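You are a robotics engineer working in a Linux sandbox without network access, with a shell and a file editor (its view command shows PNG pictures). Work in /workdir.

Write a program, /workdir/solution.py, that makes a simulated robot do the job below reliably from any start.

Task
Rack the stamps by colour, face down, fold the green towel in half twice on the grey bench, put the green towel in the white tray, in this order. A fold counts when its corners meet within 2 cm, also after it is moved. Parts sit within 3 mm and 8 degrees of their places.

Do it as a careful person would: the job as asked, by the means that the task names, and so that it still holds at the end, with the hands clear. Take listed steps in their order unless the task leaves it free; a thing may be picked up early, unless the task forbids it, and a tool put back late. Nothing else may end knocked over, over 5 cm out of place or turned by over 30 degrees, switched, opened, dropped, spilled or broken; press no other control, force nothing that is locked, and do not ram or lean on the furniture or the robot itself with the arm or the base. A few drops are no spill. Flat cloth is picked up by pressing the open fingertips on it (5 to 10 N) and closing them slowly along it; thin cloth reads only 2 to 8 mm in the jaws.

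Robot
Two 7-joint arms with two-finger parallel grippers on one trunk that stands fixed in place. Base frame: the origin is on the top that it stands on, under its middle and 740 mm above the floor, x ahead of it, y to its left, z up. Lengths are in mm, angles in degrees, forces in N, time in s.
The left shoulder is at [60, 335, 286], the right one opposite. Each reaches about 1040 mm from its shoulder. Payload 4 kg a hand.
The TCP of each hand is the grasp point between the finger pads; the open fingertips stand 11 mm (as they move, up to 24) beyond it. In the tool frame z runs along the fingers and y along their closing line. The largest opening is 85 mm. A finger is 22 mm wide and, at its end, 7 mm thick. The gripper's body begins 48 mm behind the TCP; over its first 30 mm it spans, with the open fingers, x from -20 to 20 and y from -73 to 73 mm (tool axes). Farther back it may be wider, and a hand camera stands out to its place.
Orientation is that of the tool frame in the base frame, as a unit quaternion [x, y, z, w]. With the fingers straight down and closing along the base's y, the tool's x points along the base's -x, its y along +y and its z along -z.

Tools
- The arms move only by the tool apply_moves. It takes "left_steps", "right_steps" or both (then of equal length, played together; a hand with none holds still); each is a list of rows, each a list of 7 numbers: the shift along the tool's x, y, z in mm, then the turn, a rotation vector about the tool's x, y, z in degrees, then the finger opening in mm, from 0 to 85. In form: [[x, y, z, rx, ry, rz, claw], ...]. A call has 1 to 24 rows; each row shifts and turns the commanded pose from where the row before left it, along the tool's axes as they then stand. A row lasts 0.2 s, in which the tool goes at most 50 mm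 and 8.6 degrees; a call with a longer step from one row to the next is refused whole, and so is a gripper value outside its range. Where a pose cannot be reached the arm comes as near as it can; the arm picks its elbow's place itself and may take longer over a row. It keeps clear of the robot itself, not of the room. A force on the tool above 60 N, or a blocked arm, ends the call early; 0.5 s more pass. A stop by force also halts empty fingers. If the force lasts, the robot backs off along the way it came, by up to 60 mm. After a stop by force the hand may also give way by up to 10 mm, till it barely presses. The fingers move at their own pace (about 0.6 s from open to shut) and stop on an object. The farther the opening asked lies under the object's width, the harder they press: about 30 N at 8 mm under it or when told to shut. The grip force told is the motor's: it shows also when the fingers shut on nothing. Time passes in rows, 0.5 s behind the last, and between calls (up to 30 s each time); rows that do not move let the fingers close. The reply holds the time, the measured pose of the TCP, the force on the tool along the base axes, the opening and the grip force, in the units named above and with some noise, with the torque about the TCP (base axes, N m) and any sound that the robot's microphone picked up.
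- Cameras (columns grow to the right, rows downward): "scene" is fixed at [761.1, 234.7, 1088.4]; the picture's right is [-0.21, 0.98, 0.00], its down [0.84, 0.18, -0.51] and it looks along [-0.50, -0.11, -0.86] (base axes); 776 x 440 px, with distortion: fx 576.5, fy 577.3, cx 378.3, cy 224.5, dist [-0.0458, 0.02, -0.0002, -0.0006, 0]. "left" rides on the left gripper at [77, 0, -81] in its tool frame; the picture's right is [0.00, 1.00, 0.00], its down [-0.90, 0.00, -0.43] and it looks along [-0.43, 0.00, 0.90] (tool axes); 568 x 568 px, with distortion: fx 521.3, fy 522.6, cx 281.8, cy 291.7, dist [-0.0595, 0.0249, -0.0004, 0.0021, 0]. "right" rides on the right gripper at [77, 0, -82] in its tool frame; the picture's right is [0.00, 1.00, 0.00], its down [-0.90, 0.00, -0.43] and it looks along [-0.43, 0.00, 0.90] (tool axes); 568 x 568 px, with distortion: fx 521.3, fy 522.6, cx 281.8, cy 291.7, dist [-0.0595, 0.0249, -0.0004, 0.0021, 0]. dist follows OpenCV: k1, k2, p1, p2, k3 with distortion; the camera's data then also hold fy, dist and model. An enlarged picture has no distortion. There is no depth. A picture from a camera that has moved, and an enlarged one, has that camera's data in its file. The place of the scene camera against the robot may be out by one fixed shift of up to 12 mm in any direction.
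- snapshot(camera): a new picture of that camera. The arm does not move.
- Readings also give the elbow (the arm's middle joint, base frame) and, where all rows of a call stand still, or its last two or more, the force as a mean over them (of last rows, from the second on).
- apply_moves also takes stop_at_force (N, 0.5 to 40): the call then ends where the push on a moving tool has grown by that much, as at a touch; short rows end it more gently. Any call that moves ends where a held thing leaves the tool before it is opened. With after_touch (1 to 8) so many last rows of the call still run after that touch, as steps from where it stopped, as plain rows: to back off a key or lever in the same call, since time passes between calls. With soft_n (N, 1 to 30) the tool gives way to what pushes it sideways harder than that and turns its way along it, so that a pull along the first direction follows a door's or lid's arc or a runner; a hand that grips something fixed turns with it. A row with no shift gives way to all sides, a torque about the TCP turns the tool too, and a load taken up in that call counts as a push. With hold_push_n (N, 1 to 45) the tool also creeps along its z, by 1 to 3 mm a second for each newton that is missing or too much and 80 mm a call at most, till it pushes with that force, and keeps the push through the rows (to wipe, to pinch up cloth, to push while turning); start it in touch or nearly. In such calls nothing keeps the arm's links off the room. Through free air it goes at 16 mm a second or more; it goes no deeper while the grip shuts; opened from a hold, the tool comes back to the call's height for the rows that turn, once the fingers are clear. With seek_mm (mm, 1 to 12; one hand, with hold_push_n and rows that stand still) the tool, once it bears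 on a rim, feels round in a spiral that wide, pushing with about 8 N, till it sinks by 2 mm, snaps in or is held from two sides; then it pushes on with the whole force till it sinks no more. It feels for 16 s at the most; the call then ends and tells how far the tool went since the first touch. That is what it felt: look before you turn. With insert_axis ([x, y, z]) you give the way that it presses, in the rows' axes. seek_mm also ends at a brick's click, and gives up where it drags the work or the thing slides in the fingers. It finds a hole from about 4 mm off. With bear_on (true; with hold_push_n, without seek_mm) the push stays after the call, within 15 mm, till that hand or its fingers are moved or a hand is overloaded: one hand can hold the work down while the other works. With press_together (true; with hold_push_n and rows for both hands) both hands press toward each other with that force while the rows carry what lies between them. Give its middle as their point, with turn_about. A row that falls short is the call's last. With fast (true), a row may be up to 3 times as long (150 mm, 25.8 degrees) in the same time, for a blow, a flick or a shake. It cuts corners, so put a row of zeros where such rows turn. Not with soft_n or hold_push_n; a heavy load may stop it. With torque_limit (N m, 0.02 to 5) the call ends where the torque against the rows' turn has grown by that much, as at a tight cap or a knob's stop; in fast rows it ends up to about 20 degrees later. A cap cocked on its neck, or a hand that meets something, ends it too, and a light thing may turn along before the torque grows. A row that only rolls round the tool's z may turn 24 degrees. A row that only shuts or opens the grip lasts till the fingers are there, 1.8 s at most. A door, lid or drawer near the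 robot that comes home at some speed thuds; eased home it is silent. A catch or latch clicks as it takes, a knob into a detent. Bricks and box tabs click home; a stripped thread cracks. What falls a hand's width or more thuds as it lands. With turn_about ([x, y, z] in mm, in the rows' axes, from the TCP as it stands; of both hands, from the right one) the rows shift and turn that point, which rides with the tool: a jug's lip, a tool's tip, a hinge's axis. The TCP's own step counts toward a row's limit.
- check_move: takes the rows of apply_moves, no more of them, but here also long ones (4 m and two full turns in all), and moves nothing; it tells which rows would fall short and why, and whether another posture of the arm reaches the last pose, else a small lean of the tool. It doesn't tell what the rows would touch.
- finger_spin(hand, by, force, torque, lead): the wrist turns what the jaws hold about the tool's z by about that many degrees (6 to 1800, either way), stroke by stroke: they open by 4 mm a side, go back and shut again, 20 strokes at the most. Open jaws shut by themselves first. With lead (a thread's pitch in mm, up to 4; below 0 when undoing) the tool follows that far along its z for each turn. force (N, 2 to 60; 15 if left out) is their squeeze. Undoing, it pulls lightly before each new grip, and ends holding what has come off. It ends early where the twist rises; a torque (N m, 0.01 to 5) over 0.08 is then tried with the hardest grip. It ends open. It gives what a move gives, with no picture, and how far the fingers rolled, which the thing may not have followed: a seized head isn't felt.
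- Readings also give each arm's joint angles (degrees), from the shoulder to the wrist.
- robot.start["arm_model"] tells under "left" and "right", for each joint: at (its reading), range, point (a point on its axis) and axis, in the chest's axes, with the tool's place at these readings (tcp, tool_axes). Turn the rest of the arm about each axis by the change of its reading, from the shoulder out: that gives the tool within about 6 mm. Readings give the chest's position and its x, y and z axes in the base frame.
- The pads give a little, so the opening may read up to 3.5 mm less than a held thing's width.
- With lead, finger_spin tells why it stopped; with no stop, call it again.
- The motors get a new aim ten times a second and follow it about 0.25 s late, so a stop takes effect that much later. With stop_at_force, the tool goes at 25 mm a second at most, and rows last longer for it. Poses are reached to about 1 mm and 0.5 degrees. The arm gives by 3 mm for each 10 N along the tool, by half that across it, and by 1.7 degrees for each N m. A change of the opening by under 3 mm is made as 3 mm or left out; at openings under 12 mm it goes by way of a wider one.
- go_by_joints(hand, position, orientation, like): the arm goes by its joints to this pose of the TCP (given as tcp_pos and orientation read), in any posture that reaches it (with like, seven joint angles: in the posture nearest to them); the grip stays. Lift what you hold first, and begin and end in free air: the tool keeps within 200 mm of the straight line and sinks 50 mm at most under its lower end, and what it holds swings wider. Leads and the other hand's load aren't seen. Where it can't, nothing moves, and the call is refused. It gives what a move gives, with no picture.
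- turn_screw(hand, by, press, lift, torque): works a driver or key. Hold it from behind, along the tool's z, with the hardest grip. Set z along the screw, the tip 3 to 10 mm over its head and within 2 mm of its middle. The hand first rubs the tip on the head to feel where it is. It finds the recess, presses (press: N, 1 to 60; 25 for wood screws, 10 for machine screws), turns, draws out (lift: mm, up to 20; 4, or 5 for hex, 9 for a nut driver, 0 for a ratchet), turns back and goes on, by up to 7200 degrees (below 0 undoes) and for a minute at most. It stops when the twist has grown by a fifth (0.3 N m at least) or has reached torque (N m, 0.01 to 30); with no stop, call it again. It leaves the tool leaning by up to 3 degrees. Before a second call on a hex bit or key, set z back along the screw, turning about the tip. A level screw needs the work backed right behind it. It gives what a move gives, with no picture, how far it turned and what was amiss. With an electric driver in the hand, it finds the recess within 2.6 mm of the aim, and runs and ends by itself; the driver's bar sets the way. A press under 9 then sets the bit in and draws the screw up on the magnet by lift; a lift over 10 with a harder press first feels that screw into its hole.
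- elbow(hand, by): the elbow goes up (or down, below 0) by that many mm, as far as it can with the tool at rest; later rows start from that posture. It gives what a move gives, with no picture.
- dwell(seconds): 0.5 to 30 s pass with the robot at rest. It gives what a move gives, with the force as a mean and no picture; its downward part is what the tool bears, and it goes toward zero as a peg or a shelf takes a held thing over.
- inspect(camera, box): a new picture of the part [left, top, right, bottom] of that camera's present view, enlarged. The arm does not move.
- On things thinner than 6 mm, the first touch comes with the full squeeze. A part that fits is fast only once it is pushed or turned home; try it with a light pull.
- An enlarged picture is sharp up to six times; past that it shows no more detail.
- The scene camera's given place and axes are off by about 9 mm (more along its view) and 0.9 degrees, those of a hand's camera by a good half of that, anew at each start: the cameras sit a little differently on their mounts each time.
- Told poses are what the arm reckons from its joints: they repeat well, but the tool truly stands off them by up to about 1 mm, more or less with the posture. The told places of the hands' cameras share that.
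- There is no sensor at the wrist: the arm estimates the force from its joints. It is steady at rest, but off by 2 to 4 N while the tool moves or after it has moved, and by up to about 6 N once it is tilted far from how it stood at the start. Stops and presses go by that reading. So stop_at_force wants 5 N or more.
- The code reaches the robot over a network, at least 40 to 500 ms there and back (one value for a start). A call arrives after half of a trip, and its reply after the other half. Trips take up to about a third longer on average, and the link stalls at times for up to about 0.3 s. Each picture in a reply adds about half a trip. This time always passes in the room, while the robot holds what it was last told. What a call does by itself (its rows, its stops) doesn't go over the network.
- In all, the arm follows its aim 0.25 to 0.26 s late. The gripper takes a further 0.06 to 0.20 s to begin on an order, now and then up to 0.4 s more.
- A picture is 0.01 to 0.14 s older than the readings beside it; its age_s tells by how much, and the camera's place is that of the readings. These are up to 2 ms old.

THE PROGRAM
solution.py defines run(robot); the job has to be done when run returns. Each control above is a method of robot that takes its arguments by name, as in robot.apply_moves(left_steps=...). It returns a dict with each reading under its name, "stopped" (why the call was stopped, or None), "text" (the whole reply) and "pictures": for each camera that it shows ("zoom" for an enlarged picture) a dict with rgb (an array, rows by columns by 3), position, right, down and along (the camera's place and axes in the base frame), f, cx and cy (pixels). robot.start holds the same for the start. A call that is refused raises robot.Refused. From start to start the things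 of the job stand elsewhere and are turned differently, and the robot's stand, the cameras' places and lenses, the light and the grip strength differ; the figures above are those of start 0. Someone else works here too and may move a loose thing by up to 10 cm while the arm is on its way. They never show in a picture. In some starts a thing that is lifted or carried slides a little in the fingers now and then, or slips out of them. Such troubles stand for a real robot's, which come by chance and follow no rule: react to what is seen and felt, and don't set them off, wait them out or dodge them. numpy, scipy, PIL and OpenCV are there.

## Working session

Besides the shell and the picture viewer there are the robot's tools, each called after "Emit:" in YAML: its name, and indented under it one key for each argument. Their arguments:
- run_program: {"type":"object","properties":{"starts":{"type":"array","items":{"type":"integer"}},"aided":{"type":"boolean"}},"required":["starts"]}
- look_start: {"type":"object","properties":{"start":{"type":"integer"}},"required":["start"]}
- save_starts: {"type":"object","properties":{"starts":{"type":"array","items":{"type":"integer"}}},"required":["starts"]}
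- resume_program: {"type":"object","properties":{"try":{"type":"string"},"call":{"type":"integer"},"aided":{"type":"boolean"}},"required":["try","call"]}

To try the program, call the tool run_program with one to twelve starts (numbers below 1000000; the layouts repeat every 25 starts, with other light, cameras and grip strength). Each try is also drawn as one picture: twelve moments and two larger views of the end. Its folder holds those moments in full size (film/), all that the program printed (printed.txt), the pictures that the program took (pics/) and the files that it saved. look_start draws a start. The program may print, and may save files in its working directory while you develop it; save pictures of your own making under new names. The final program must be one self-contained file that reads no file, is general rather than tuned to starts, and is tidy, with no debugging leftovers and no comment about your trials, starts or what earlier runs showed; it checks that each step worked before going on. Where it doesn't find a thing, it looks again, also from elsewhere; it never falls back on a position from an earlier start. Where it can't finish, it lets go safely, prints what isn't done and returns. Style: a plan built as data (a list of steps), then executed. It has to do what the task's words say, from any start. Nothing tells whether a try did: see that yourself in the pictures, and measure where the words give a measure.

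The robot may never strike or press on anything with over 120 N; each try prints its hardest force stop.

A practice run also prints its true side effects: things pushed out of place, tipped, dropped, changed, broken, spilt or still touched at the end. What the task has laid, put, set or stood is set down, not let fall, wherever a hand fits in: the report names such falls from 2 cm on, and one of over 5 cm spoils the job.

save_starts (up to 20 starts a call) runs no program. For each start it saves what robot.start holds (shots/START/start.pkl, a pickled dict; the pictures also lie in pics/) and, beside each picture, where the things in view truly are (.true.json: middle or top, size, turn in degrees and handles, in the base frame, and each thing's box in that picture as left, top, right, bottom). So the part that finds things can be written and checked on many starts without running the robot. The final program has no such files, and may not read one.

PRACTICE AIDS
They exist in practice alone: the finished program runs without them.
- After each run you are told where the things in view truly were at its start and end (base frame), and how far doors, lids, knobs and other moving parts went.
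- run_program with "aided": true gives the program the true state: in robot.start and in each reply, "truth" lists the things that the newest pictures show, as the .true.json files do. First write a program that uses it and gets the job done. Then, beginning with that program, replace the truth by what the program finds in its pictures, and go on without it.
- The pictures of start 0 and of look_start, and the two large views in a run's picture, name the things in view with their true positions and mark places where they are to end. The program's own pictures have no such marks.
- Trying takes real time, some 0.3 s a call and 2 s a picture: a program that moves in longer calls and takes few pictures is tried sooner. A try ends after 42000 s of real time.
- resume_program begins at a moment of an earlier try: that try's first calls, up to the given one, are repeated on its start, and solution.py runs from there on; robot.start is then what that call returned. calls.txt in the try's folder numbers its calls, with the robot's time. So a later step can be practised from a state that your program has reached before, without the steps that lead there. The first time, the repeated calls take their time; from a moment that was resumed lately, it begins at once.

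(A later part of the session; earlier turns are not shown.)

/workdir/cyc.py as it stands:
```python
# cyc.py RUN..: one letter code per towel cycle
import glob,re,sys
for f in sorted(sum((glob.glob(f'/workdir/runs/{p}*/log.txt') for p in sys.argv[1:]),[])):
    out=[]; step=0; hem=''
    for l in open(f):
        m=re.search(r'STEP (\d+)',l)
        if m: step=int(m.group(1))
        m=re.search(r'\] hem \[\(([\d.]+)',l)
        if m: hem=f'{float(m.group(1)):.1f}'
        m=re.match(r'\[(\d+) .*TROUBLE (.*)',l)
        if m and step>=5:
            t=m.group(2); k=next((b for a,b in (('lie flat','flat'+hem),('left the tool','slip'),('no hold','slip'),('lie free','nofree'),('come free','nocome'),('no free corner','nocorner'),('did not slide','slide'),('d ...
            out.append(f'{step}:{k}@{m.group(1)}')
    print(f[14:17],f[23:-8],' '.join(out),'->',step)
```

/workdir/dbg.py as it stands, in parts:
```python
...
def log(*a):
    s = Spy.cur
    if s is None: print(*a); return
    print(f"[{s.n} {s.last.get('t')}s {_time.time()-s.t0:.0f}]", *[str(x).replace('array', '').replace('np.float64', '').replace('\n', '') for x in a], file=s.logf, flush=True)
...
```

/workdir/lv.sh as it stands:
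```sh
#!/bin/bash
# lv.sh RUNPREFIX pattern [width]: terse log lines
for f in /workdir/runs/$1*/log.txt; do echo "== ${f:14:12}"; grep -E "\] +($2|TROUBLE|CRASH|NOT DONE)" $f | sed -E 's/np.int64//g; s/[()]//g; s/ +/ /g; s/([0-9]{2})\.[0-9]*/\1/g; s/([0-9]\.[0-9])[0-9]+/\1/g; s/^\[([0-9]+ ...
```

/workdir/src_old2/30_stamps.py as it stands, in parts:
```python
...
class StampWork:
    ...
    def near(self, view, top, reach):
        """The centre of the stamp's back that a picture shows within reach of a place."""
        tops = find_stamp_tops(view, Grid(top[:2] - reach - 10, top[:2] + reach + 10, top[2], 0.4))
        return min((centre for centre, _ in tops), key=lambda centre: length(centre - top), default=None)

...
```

```bash
cd /workdir && python3 layers.py 056; python3 drag.py 056; ./lv.sh 056 'fold is|\[wall|\[sound|\[stop' 110 | grep -v TROUBLE | grep -v 'push on the tool' | head -70
```

```text
187  -2 -11   2 |  3  -8   3 |  4  -7   5 | -1 -10   1 | -6  -9   3 | 11  -5  16 | -3  -9   1 | -4  -7   3 |  9  -5  16 | 22  20  13
188   3  -7  13 | -1   3   8 |  2   4  13 |  1  -1   3 | -3   2   6 |  4  -5  16 | -3  -2   3 | -6  -1   5 |  4  -6  14 | 17  16  11
189   5   2   8 | -2   5   2 | -3   5   2 |  4   2   1 | -2   2   2 |  0  -2   5 | -4  -2   1 | -8  -1   2 | -3  -3   4 |  7   8   8
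190   1 -13  10 |  4 -16  -3 |  2 -15  -1 |  1 -14   8 | -1 -16  11 | 13   2   2 |  1 -14   6 |  3 -15   7 | 26  13   0 | 25  37  37
191   2  -6  10 |  4  -5   1 |  2  -5   1 |  1  -1   3 | -6  -3   4 |  3   2   4 | -2  -2   3 | -7  -3   5 |  3   0   5 | 10  10  10
192   5  -9  13 |  1  -9   2 |  1  -9   4 |  2  -7   3 | -2  -5   4 |  0   1  10 | -2  -8   2 | -3  -4   3 |  0  -2   9 | 11   9   8
193 -14  -6   8 |  2 -13   1 |  1 -13   2 |-13   7  10 |-27   0  12 |-23  10  13 |-16  15   8 |-26   7  10 |-22  17  11 | 30  30  28
195   0  -2   1 |  1  -3   4 |  1  -3   2 |  0   0   2 | -2   0   3 |  8   2  19 | -5  -4   1 | -6  -3   3 |  7  -1  19 | 21  22  13
196   3   6  -1 | -8  -3  13 | -7  -3  10 |  3   3   1 | -7   1   9 | -3   7  10 | -6   4   1 |-12   2  10 |  1  11   7 | 13  16  16
197   5  -5   2 |  4 -12   8 |  4  -9  10 |  1  -6   2 | -7 -14   3 |  7 -10  13 | -4  -7   0 | -9 -11   3 |  2 -10  12 | 18  16  14
    f1 back     | f1 front   | slid front | f2 L2      | L3         | L4         | tray L2    | L3         | L4         | f2 tray 2D
avg   1  -5   7 |  1  -6   4 |  1  -6   5 | -0  -3   3 | -6  -4   6 |  2   0  11 | -4  -3   3 | -8  -4   5 |  3   1  10 | 17  18  16
sd    5   5   5 |  4   6   4 |  3   6   4 |  5   6   3 |  7   6   3 | 10   6   5 |  4   8   2 |  7   6   3 | 11   9   6 |  7   9   9
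056 187  138  140 |  -1   -1 | 134  133 |   5    5 |  -2   -5 |  -8  -11 |   3   -2 |   4    3
056 188  129  133 |  -1    7 | 136  126 |   4   28 |   8   14 |   3   -7 |  -1    3 |   9   20
056 189  134  137 |  11   -0 | 136  135 |  11    3 |   5    5 |   5    2 |  -2    5 |  11    9
056 190  143  135 |   2   -1 | 130  132 |  12    5 |  -6   -7 | -16  -13 |   4    1 |   2   11
056 191  139  137 |   1    3 | 131  135 |   0    9 |  -6   -0 |  -5   -6 |   4    2 |   4   14
056 192  143  143 |  -0    1 | 132  132 |   5    5 |  -4   -5 |  -9   -9 |   1    5 |   3   14
056 193  131  116 |   1    8 | 131  129 |   5   25 |  -9   11 | -13   -6 |   2  -14 |   7   16
056 194  142  139 |   1    5 | 129  131 |   2    7 |  -6   -5 |  -7   -7 |  -1   -5 |   4    6
056 195  148  147 |   3    7 | 131  132 |   1    3 |  -5   -6 |  -3   -2 |   1    0 |   5    6
056 196  119  128 |  -1    4 | 135  134 |  19    6 |  17    8 |  -3    6 |  -8    3 |  14    6
056 197  131  138 |  -1    1 | 132  134 |   5   11 |  -6    5 | -12   -5 |   4    5 |   9    3
        ends y    | meas err | held z   | drag     | top-ends | top-bot y| top-bot x| top z   (front back)
avg      136  136 |   1    3 | 132  132 |   6   10 |  -1    1 |  -6   -5 |   1    0 |   7   10
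sd         8    8 |   3    3 |   2    3 |   5    8 |   8    7 |   6    5 |   3    5 |   4    5
== 056_start187
70 [stop] stopped in row 15 left hand: the force on the tool changed by as much as was asked; the commanded po
90 [stop] stopped in row 16 left hand: the force on the tool changed by as much as was asked; the commanded po
114 [stop] stopped in row 8 left hand: the force on the tool changed by as much as was asked; the commanded po
121 [stop] stopped in row 16 left hand: the force on the tool changed by as much as was asked; the commanded p
143 [stop] stopped in row 16 left hand: the force on the tool changed by as much as was asked; the commanded p
171 [stop] stopped in row 16 left hand: the force on the tool changed by as much as was asked; the commanded p
191 [stop] stopped in row 16 left hand: the force on the tool changed by as much as was asked; the commanded p
217 [stop] stopped in row 16 left hand: the force on the tool changed by as much as was asked; the commanded p
244 [stop] stopped in row 16 left hand: the force on the tool changed by as much as was asked; the commanded p
266 [stop] stopped in row 16 left hand: the force on the tool changed by as much as was asked; the commanded p
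417 fold is -2.7 [0.1 -0.4] 102
447 fold is -1.9 [1.7 4.7] 107
498 fold is -2.5 [0.5 1.0] 105
== 056_start188
83 [stop] stopped in row 16 left hand: the force on the tool changed by as much as was asked; the commanded po
103 [stop] stopped in row 16 left hand: the force on the tool changed by as much as was asked; the commanded p
125 [stop] stopped in row 16 left hand: the force on the tool changed by as much as was asked; the commanded p
149 [stop] stopped in row 16 left hand: the force on the tool changed by as much as was asked; the commanded p
170 [stop] stopped in row 16 left hand: the force on the tool changed by as much as was asked; the commanded p
194 [stop] stopped in row 16 left hand: the force on the tool changed by as much as was asked; the commanded p
221 [stop] stopped in row 16 left hand: the force on the tool changed by as much as was asked; the commanded p
241 [stop] stopped in row 16 left hand: the force on the tool changed by as much as was asked; the commanded p
268 [stop] stopped in row 16 left hand: the force on the tool changed by as much as was asked; the commanded p
371 [stop] stopped in row 10 right hand: the held thing left the tool; the commanded pose is now the measured 
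437 [stop] stopped in row 3 right hand: the held thing left the tool; the commanded pose is now the measured o
449 [stop] stopped in row 10 right hand: the force on the tool changed by as much as was asked; the commanded 
502 [stop] stopped in row 10 right hand: the force on the tool changed by as much as was asked; the commanded 
568 [stop] stopped in row 3 left hand: the force on the tool changed by as much as was asked; the commanded po
627 fold is 4.0 [3.7 0.2] 104
657 fold is 6.2 [5.8 2.3] 106
709 fold is 4.2 [7.5 1.6] 106
== 056_start189
63 [stop] stopped in row 16 left hand: the force on the tool changed by as much as was asked; the commanded po
89 [stop] stopped in row 16 left hand: the force on the tool changed by as much as was asked; the commanded po
115 [stop] stopped in row 8 left hand: the force on the tool changed by as much as was asked; the commanded po
126 [stop] stopped in row 16 left hand: the force on the tool changed by as much as was asked; the commanded p
153 [stop] stopped in row 16 left hand: the force on the tool changed by as much as was asked; the commanded p
180 [stop] stopped in row 16 left hand: the force on the tool changed by as much as was asked; the commanded p
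206 [stop] stopped in row 16 left hand: the force on the tool changed by as much as was asked; the commanded p
233 [stop] stopped in row 16 left hand: the force on the tool changed by as much as was asked; the commanded p
253 [stop] stopped in row 16 left hand: the force on the tool changed by as much as was asked; the commanded p
280 [stop] stopped in row 16 left hand: the force on the tool changed by as much as was asked; the commanded p
588 [stop] stopped in row 9 left hand: the force on the tool changed by as much as was asked; the commanded po
604 [wall] [402,-358,528] [242,-146,37]
605 [wall] [401,-358,529] [242,-146,37]
608 [wall] [401,-358,529] [242,-146,37]
610 [wall] [401,-358,529] [242,-146,37]
611 [wall] [401,-358,529] [242,-146,37]
614 [stop] stopped in row 7 left hand: the force on the tool changed by as much as was asked; the commanded po
642 [stop] stopped in row 13 right hand: the held thing left the tool; the commanded pose is now the measured 
675 [wall] [162,-350,693] [307,-285,170]
676 [wall] [165,-350,693] [307,-285,169]
677 [wall] [165,-350,693] [307,-285,169]
678 [wall] [165,-350,693] [307,-285,169]
793 fold is 7.3 [6.7 3.6] 108
822 fold is 10 [7.2 5.1] 113
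873 fold is 8.4 [10 4.6] 112
== 056_start190
62 [stop] stopped in row 16 left hand: the force on the tool changed by as much as was asked; the commanded po
88 [stop] stopped in row 16 left hand: the force on the tool changed by as much as was asked; the commanded po
115 [stop] stopped in row 16 left hand: the force on the tool changed by as much as was asked; the commanded p
140 [stop] stopped in row 16 left hand: the force on the tool changed by as much as was asked; the commanded p
167 [stop] stopped in row 16 left hand: the force on the tool changed by as much as was asked; the commanded p
194 [stop] stopped in row 16 left hand: the force on the tool changed by as much as was asked; the commanded p
215 [stop] stopped in row 16 left hand: the force on the tool changed by as much as was asked; the commanded p
237 [stop] stopped in row 16 left hand: the force on the tool changed by as much as was asked; the commanded p
261 [stop] stopped in row 16 left hand: the force on the tool changed by as much as was asked; the commanded p
338 [stop] stopped in row 3 left hand: the held thing left the tool; the commanded pose is now the measured on
473 fold is 0.1 [4.5 0.7] 104
```

```bash
cd /workdir; cat pics2.py
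```

```text
# pics2.py cols size RUN:n,n,n RUN:n,n ...: tile of chosen pictures
exec(open('/workdir/load.py').read())
a=sys.argv; s=int(a[2]); ims=[]
for spec in a[3:]:
    r,ns=spec.split(':'); d,vs=shots(r if '_' in r else r.replace('/','_start'))
    for n in ns.split(','):
        lo,hi=(n.split('-')*2)[:2]
        for v in vs:
            if int(lo)<=v.n<=int(hi) and v.rgb.shape[:2]!=(440,776):
                im=Image.fromarray(v.rgb.astype('uint8')); im.thumbnail((s,s)) if max(im.size)>s else None; ImageDraw.Draw(im).text((4,4),f'{r[-3:]} {v.n}',fill=(255,0,0)); ims.append(im)
tile(ims,int(a[1]))
```

```bash
cd /workdir && ./lv.sh 056_start193 'hem|sharp|ends|fold' 175; ./lv.sh 056_start198 'hem|sharp|ends|fold' 175
```

```text
== 056_start193
371 hem [0.4,[391,-89],[407,149],2,[90,95]] T[[295,-72,16],[293,142,3],[404,96,3],[391,-89,1]]
393 TROUBLE lay half of the towel down the towel's side was not smooth when it was taken
410 hem [0.4,[333,-79],[351,162],5,[94,92]] T[[335,-79,2],[347,111,1],[267,117,24],[259,-64,18]]
428 TROUBLE lay half of the towel down the towel's side was not smooth when it was taken
446 hem [0.4,[351,-40],[336,195],2,[98,95]] T[[307,-64,2],[306,126,2],[338,140,4],[352,-42,1]]
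464 TROUBLE lay half of the towel down the towel's side was not smooth when it was taken
481 hem [0.4,[354,-61],[350,178],3,[94,95]] T[[353,-64,2],[350,123,1],[262,120,23],[253,-63,8]]
481 TROUBLE find the towel's flat side the towel does not come smooth
575 hem [0.1,[372,-107],[406,184],4,[96,95]] T[[325,-64,6],[269,188,15],[406,186,1],[372,-107,1]]
575 sharp 93
575 sharp 92
600 sharp 120
602 sharp 85
602 ends {[439,127],[148,148]} 292 T[[152,142,9],[434,111,10],[446,-4,130],[152,-4,129]]
602 TROUBLE lay half of the towel down a corner of the towel is rolled up
619 hem [0.5,[349,-92],[323,199],17,[94,116]] T[[350,-92,1],[315,191,5],[250,204,5],[253,-93,7]]
651 TROUBLE lay half of the towel down the towel's side was not smooth when it was taken
668 hem [0.1,[351,-81],[353,210],2,[100,96]] T[[316,-86,4],[300,192,9],[354,211,1],[351,-83,1]]
668 sharp 97
668 sharp 94
694 sharp 118
696 sharp 90
696 ends {[421,148],[144,148]} 276 T[[146,145,3],[420,126,1],[445,-4,127],[151,-5,132]]
696 TROUBLE lay half of the towel down a corner of the towel is rolled up
713 hem [0.7,[354,-97],[333,194],15,[96,124]] T[[354,-98,1],[331,176,8],[301,199,4],[314,-89,3]]
713 TROUBLE find the towel's flat side the towel does not come smooth
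822 hem [1.0,[419,-48],[351,234],30,[102,111]] T[[418,-48,2],[354,216,9],[271,188,3],[279,-94,18]]
822 TROUBLE find the towel's flat side the towel does not lie flat
888 TROUBLE take the towel by a short side the left hand has no hold of the towel
975 hem [0.6,[380,-79],[405,196],3,[122,90]] T[[406,197,3],[361,-77,1],[293,-88,4],[273,177,2]]
975 sharp 121
975 sharp 88
996 sharp 79
998 sharp 59
998 ends {[446,140],[149,146]} 297 T[[453,-5,128],[173,0,110],[157,138,13],[442,131,14]]
1002 sharp 81
1004 sharp 62
1004 ends {[449,145],[152,152]} 296 T[[452,-4,128],[172,3,110],[159,143,13],[446,136,13]]
1008 sharp 82
1010 sharp 64
1010 ends {[448,142],[151,147]} 296 T[[453,-5,128],[172,2,110],[159,139,13],[445,134,13]]
1010 TROUBLE lay half of the towel down the towel does not lie down straight
1027 hem [0.1,[345,-115],[364,172],2,[94,96]] T[[294,195,3],[273,-81,4],[347,-114,1],[364,174,1]]
1027 sharp 91
1027 sharp 93
1052 sharp 84
1054 sharp 102
1054 ends {[457,131],[160,116]} 297 T[[457,130,5],[180,108,11],[159,-4,129],[451,-5,131]]
1062 fold T[[459,135,6],[180,133,8],[166,127,16],[461,122,7]]
1062 fold is 8.5 [5.6 -9.3] 108
1079 sharp 121
1081 sharp 94
1081 ends {[171,128],[165,-46]} 175 T[[265,135,115],[191,129,8],[181,135,14],[264,121,118]]
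1092 fold T[[163,139,18],[186,129,5],[173,136,15],[159,129,17]]
1092 fold is 10 [9.3 2.2] 115
1143 fold T[[193,607,21],[215,590,10],[199,605,18],[189,597,20]]
1143 fold is 7.4 [5.8 7.7] 112
== 056_start198
405 hem [1.0,[274,-73],[401,152],30,[73,89]] T[[344,107,1],[401,152,4],[287,180,1],[275,-74,1]]
405 TROUBLE find the towel's flat side the towel does not lie flat
503 TROUBLE take the towel by a short side the other hand leaves no room at the towel's tip
624 TROUBLE take the towel by a short side no free corner of the towel is to be seen
757 TROUBLE take the towel by a short side the towel's short side does not come free
920 hem [0.7,[384,-29],[359,248],7,[124,94]] T[[303,-78,4],[299,194,13],[360,248,1],[377,-32,13]]
920 sharp 124
944 TROUBLE lay half of the towel down the towel's side was not smooth when it was taken
962 hem [0.3,[348,-99],[347,188],4,[98,107]] T[[350,-101,1],[348,184,15],[315,195,3],[311,-89,15]]
962 sharp 94
962 sharp 104
984 sharp 86
986 sharp 116
986 ends {[441,138],[151,120]} 290 T[[156,-6,137],[445,-5,133],[440,134,8],[155,123,1]]
986 TROUBLE lay half of the towel down a corner of the towel is rolled up
1003 hem [0.2,[336,-102],[356,183],3,[103,99]] T[[320,-89,5],[309,197,13],[355,184,1],[336,-101,9]]
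1003 sharp 101
1003 sharp 95
1029 sharp 118
1031 sharp 83
1031 ends {[446,113],[156,123]} 289 T[[158,106,1],[431,111,1],[448,-2,126],[157,-4,126]]
1031 TROUBLE lay half of the towel down a corner of the towel is rolled up
1048 hem [0.6,[345,-94],[336,199],15,[93,122]] T[[345,-95,6],[340,188,13],[289,203,2],[288,-88,12]]
1048 TROUBLE find the towel's flat side the towel does not come smooth
```

```bash
cd /workdir && python3 pics2.py 4 380 056/193:371,410,575,619,668,713,1027,1062 056/198:920,962,1003,1048
```

```text
(no output)
```

View /workdir/view/a.png

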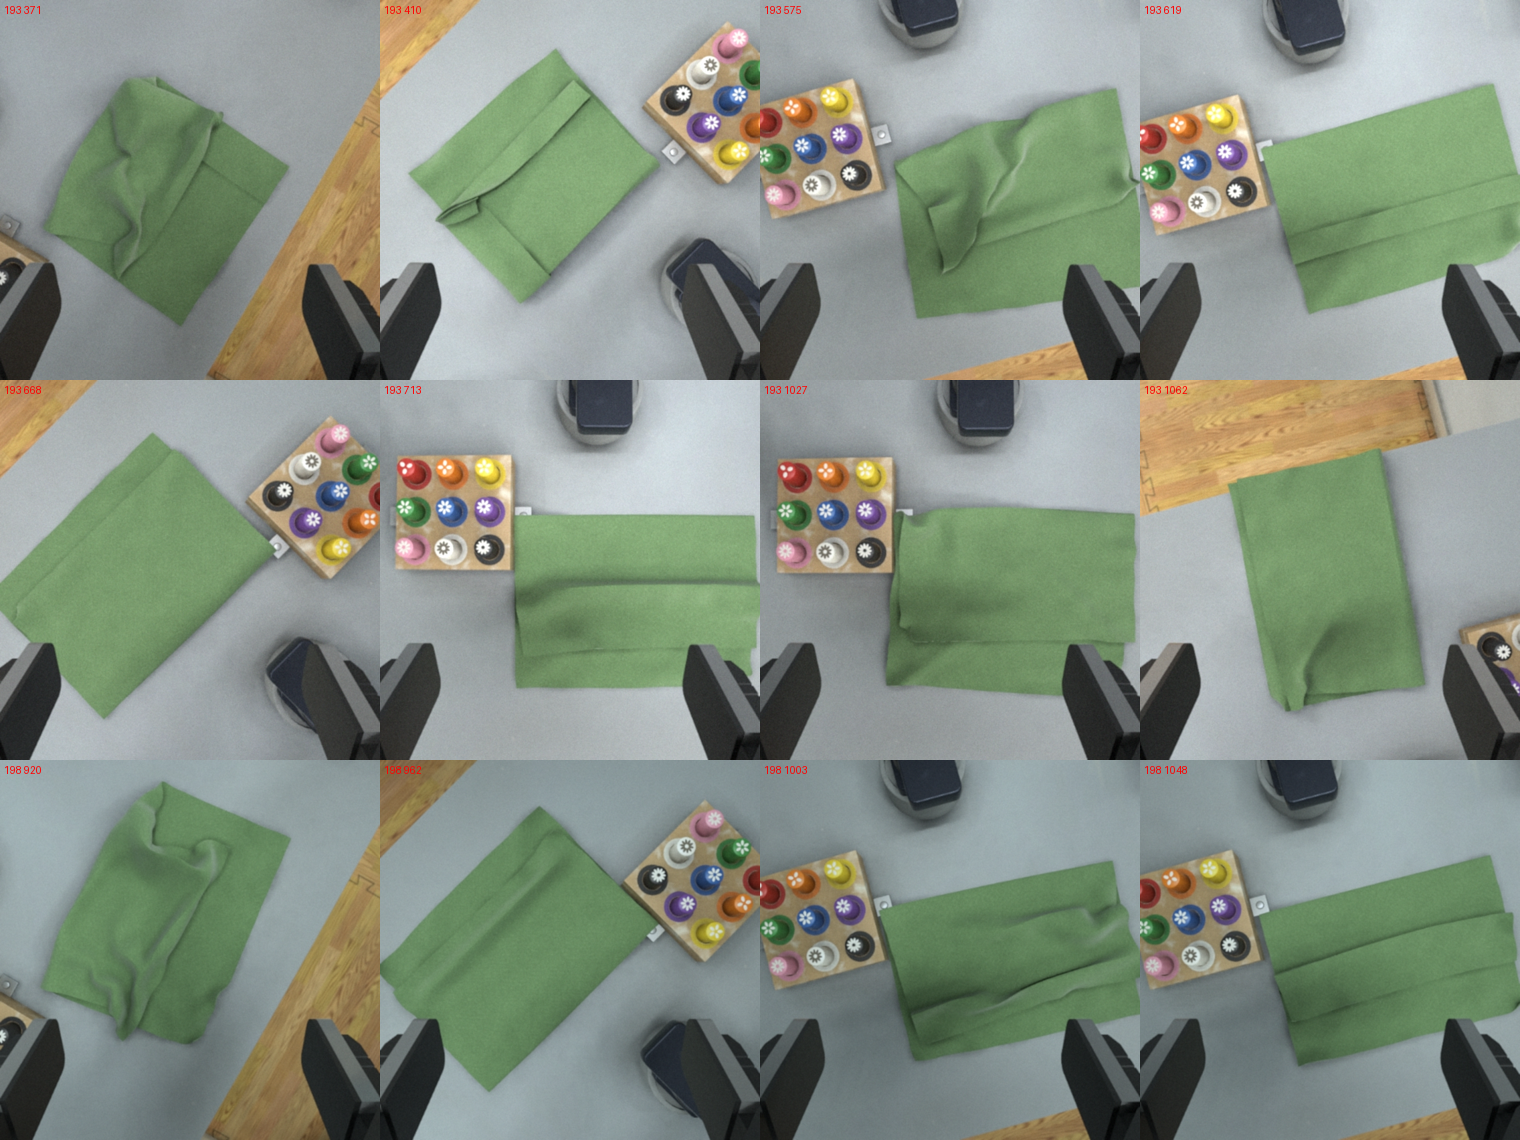

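```bash
cd /workdir && cat > up4.py <<'EOF'
import glob,re,sys,json,numpy as np
R=[]
for f in sorted(sum((glob.glob(f'/workdir/runs/{p}*/log.txt') for p in sys.argv[1:]),[])):
    ev=[(m.group(1),np.array(json.loads(m.group(2)),float)) for l in open(f) for m in [re.search(r'\] (fold|ends|slid|hem) .*T(\[\[.*\]\])',l)] if m]
    s=''.join(k[0] for k,_ in ev); m=list(re.finditer(r'(e)(f)s*(s)(e)(f)',s))
    if not m: continue
    E,a,sl,e2,b=[ev[m[-1].start(g)][1] for g in range(1,6)]
    lo=[i for i in range(4) if E[i,2]<60]; hi=[i for i in range(4) if i not in lo]
    o=[min(lo,key=lambda i:E[i,0]),min(hi,key=lambda i:E[i,0]),max(hi,key=lambda i:E[i,0]),max(lo,key=lambda i:E[i,0])]
    E,a,sl,e2,b=E[o],a[o],sl[o],e2[o],b[o]
    R.append([int(f[23:-8]),s.count('h'),E[3,2],sl[3,0]-450,sl[3,2],sl[2,2],e2[3,2],e2[2,2],e2[3,0]-e2[2,0],b[3,2],b[2,2],b[3,0]-b[2,0]])
R=np.array(R); np.set_printoptions(precision=2,suppress=True,linewidth=200)
print('start hems L4z@ends over slidz4 slidz3 held4 held3 helddx | z4 z3 dx'); print(R[np.argsort(R[:,9]-R[:,10])].astype(int))
print(np.corrcoef(np.c_[R[:,1:],R[:,9]-R[:,10]].T)[-1])
EOF
python3 up4.py 045 051 052 056
```

```text
start hems L4z@ends over slidz4 slidz3 held4 held3 helddx | z4 z3 dx
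[[190   1   4  12   3   2 116 117   0   3  12  14]
 [186   1   1  16  -9  -9 119 120   1  10  18  -3]
 [163   1   7  13  -3  -2 113 116   1   9  15  10]
 [157   3   2  13  -3  -3 115 115   1  11  12   8]
 [149   2   3  15   1   0 113 117   1   6   7  10]
 [191   1   3  13   0   1 116 118   1   7   7   9]
 [150   1   2  11  -3  -2 117 119   1   8   8  14]
 [166   1   1  16  -2   0 120 117   1  10   9   2]
 [196   2   1  16   0  10 118 114   1  11  10   4]
 [151   1   3  17  -4  -3 118 117   1   5   4   0]
 [173   1  24   0  10  15 103 119   1   6   5  20]
 [193  11   5  16   4   6 115 118   1  18  17   4]
 [181   6  17  12   9  13 114 115   1   6   4   4]
 [184   3   0  14  -7  -1 121 118   1  13  11   2]
 [189   1  15  13   8  10 121 118   0   6   3   2]
 [170   1  26  10   0   5 112 113   1   9   6   5]
 [180   1   7  11  -3   2 119 120   1  12   8   9]
 [159   1   1  15  -5   1 119 119   1  12   8   5]
 [175   1   1  15  -7   5 120 119   0  10   4   4]
 [192   1   1  15  -5  -1 119 119   0  11   5   2]
 [183   3   7  13   6  16 115 117   1   8   1   9]
 [178   1   3  11   1   9 114 118   2   8   1  10]
 [185   1   1  14  -4   1 120 119   1  13   6   3]
 [168   2  10  14   1   3 114 118   1  10   2  11]
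 [182   1   7   9   0  15 109 112   1  12   4  10]
 [188   3   1  15  -7   6 118 118   1  22  12   7]
 [197   1   1  12  -3   7 116 119   1  14   4  14]
 [149   3   1   2 -15   5 103 118   3  23  12  19]
 [177   3   1  13 -16   1 107 121   1  24  12  10]
 [176   2   2  15  -3   2 105 113   1  21   9   9]
 [167   1   1  14  -2   1 115 115   1  23  11   6]
 [187   1   1  11  -5   0 116 118   1  17   4  17]
 [195   1   6  13  -3  -1 102 103   0  20   4  10]]
[-0.03 -0.14 -0.13 -0.29  0.22 -0.39 -0.27  0.15  0.72 -0.41  0.26  1.  ]
```

```bash
cd /workdir && cat > hems.py <<'EOF'
# per run: hem (width, crookedness, corner angles, true corner heights), ends (sharpness) and restarts in order
import glob,re,sys,json,numpy as np
for f in sorted(sum((glob.glob(f'/workdir/runs/{p}*/log.txt') for p in sys.argv[1:]),[])):
    out=[]; sh=[]
    for l in open(f):
        if 'STEP 5' in l: out.append('|')
        m=re.search(r'sharp ([\d.]+)',l)
        if m: sh.append(round(float(m.group(1))))
        m=re.search(r'^\[(\d+).*\] hem (.*)T(\[\[.*\]\])',l)
        if m:
            v=[float(x) for x in re.findall(r'-?\d+\.?\d*',m.group(2).replace('int64',''))]; T=np.array(json.loads(m.group(3)))
            if len(v)<10: out.append('none'); continue
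            r,le=np.array(v[1:4]),np.array(v[4:7]); near=lambda p:T[np.linalg.norm(T-p,axis=1).argmin()]
            out.append(f'{m.group(1)}:w{np.linalg.norm(r-le):.0f} c{v[7]:.0f} {v[8]:.0f}/{v[9]:.0f} z{near(r)[2]}/{near(le)[2]};')
        if '] ends' in l: out.append(f'E{sh[-2]}/{sh[-1]}')
        if '] fold is' in l: out.append('F')
    if sum(':' in o for o in out)>1: print(f[23:-8],' '.join(out))
EOF
python3 hems.py 051 052 056; python3 cyc.py 052 056
```

```text
149 347:w291 c26 123/96 z1/1; 386:w291 c5 102/94 z1/4; E91/105 F E99/101 F F
177 | | | 640:w288 c8 98/97 z3/2; E122/86 683:w281 c10 101/99 z-29/-7; E97/123 732:w287 c2 106/95 z1/4; E106/87 F E91/98 F F F
179 | | 393:w293 c2 99/90 z1/6; E120/87 435:w284 c3 104/98 z-29/-10; E126/130 484:w294 c2 98/95 z1/1; E128/94 527:w289 c3 100/97 z-30/-10; | | | 772:w296 c4 93/94 z1/1; E117/99 815:w285 c10 86/99 z-13/-12; |
181 | 383:w192 c12 141/96 z1/1; | 488:w294 c5 98/95 z1/1; E123/87 527:w286 c5 102/103 z-24/-12; E129/116 574:w293 c2 97/97 z1/1; E128/82 616:w290 c3 98/98 z-31/-10; | 750:w293 c5 97/101 z1/1; E106/79 F E94/101 F F
183 | 397:w317 c16 88/84 z1/1; | 481:w291 c15 102/117 z1/14; | | 698:w293 c5 92/101 z7/1; E85/87 F E91/87 F F
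184 | 363:w291 c22 100/91 z2/3; 406:w294 c9 97/96 z2/3; E110/84 451:w293 c4 99/95 z1/2; E98/95 F E99/95 F F
188 | | | 463:w287 c30 61/95 z10/9; | 545:w289 c8 96/110 z2/13; 588:w288 c4 98/85 z1/1; E97/73 F E94/93 F F
193 | 371:w239 c2 90/95 z1/3; 410:w242 c5 95/93 z2/1; 446:w235 c2 98/95 z1/4; 481:w239 c3 95/95 z2/1; | 575:w293 c4 96/95 z1/1; E120/86 619:w292 c17 94/117 z1/5; 668:w291 c2 101/97 z1/1; E118/90 713:w292 c15 97/124 z1/8; | 822:w290 c30 103/111 z2/9; | | 975:w276 c3 122/90 z1/3; E80/59 E82/62 E83/64 1027:w288 c2 94/97 z1/1; E85/103 F E122/95 F F
196 | 399:w285 c6 111/94 z1/1; 440:w294 c5 94/97 z9/12; E93/85 F E100/87 F F
198 | 405:w258 c30 73/89 z1/4; | | | | 920:w278 c7 125/95 z13/1; 962:w287 c4 98/107 z1/15; E87/117 1003:w286 c3 104/99 z9/1; E118/83 1048:w293 c15 94/122 z6/13; |
052 175  -> 14
052 176 9:flat@379 7:slip@416 -> 14
052 177 6:hang@452 7:slip@524 10:rner of the towel is rolled up@666 10:rner of the towel is rolled up@715 14:meet@845 14:meet@856 -> 14
052 178  -> 14
052 179 6:slip@301 10:rner of the towel is rolled up@418 10:rner of the towel is rolled up@467 10:rner of the towel is rolled up@510 9:slip@548 7:slip@616 7:d pose is now the measured one@682 10:rner of the towel is rolled up@798 9:slip@843 -> 5
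052 180  -> 14
052 181 9:flat1.2@383 10:rner of the towel is rolled up@510 10:rner of the towel is rolled up@557 10:rner of the towel is rolled up@598 9:slip@636 -> 14
052 182 7:d pose is now the measured one@369 -> 14
052 183 9:flat1.3@397 9:slip@503 7:slip@611 -> 14
052 184 10:s not smooth when it was taken@389 10:rner of the towel is rolled up@434 14:l does not lie inside the tray@566 -> 14
052 185 14:l does not lie inside the tray@540 -> 14
052 186  -> 14
056 187  -> 17
056 188 7:nocorner@343 6:slip@371 9:flat1.0@463 11:s not smooth when it was taken@571 -> 17
056 189 7:nofree@397 7:nofree@515 7:nocome@614 6:slip@642 -> 17
056 190 7:slip@338 -> 17
056 191  -> 17
056 192  -> 17
056 193 11:s not smooth when it was taken@393 11:s not smooth when it was taken@428 11:s not smooth when it was taken@464 9:the towel does not come smooth@481 11:rner of the towel is rolled up@602 11:s not smooth when it was taken@651 11:rner of the towel is rolled up@696 9:the towel does not come smooth@713 9:flat1.0@822 7:slip@888 11:straight@1010 -> 17
056 194 14:slip@462 17:l does not lie inside the tray@556 -> 17
056 195  -> 17
056 196 11:s not smooth when it was taken@423 -> 17
056 197  -> 17
056 198 9:flat1.0@405 7:ves no room at the towel's tip@503 7:nocorner@624 7:nocome@757 11:s not smooth when it was taken@944 11:rner of the towel is rolled up@986 11:rner of the towel is rolled up@1031 9:the towel does not come smooth@1048 -> 5
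```

```bash
cd /workdir; sed -n 266,283p src/50_towel.py; python3 pics2.py 4 380 056/193:600,694 056/198:986,1029 052/181:508,555,557,596
```

```text
    def spread(self):
        """Hangs the towel from a short side and draws it over the bench's edge, so that the other one lies flat.

        Held by its faces, as it is after the first time, it hangs lower than from pinches and is drawn farther."""
        self.check_hold(*HANDS)
        span, edge = self.span(), self.edge
        drawn = [(250, 225, 25), (150, 230, 30)] if self.spreads[-1] else [(250, 175, 25), (170, 175, 30)]
        for step, stations in ((30, [(edge - 50, HANG_HEIGHT + 5, 15)]),
                               (25, [(edge + 30, HANG_HEIGHT + 5, 0), (edge + 30, HANG_HEIGHT - 75, 0),
                                     (330, 230, 15), *drawn, (210, 90, 15), (275, 20, 0)])):
            self.carry(span, [((x, 55, z), 0, lean) for x, z, lean in stations], step)
            log("spread", peek(self.arms, 280, (380, 55, 150)))
        self.release(HANDS)
        self.place = np.array([edge - 130, 55, 0])
        self.spreads[-1] += 1

    def is_sharp(self, shape, corner):
```

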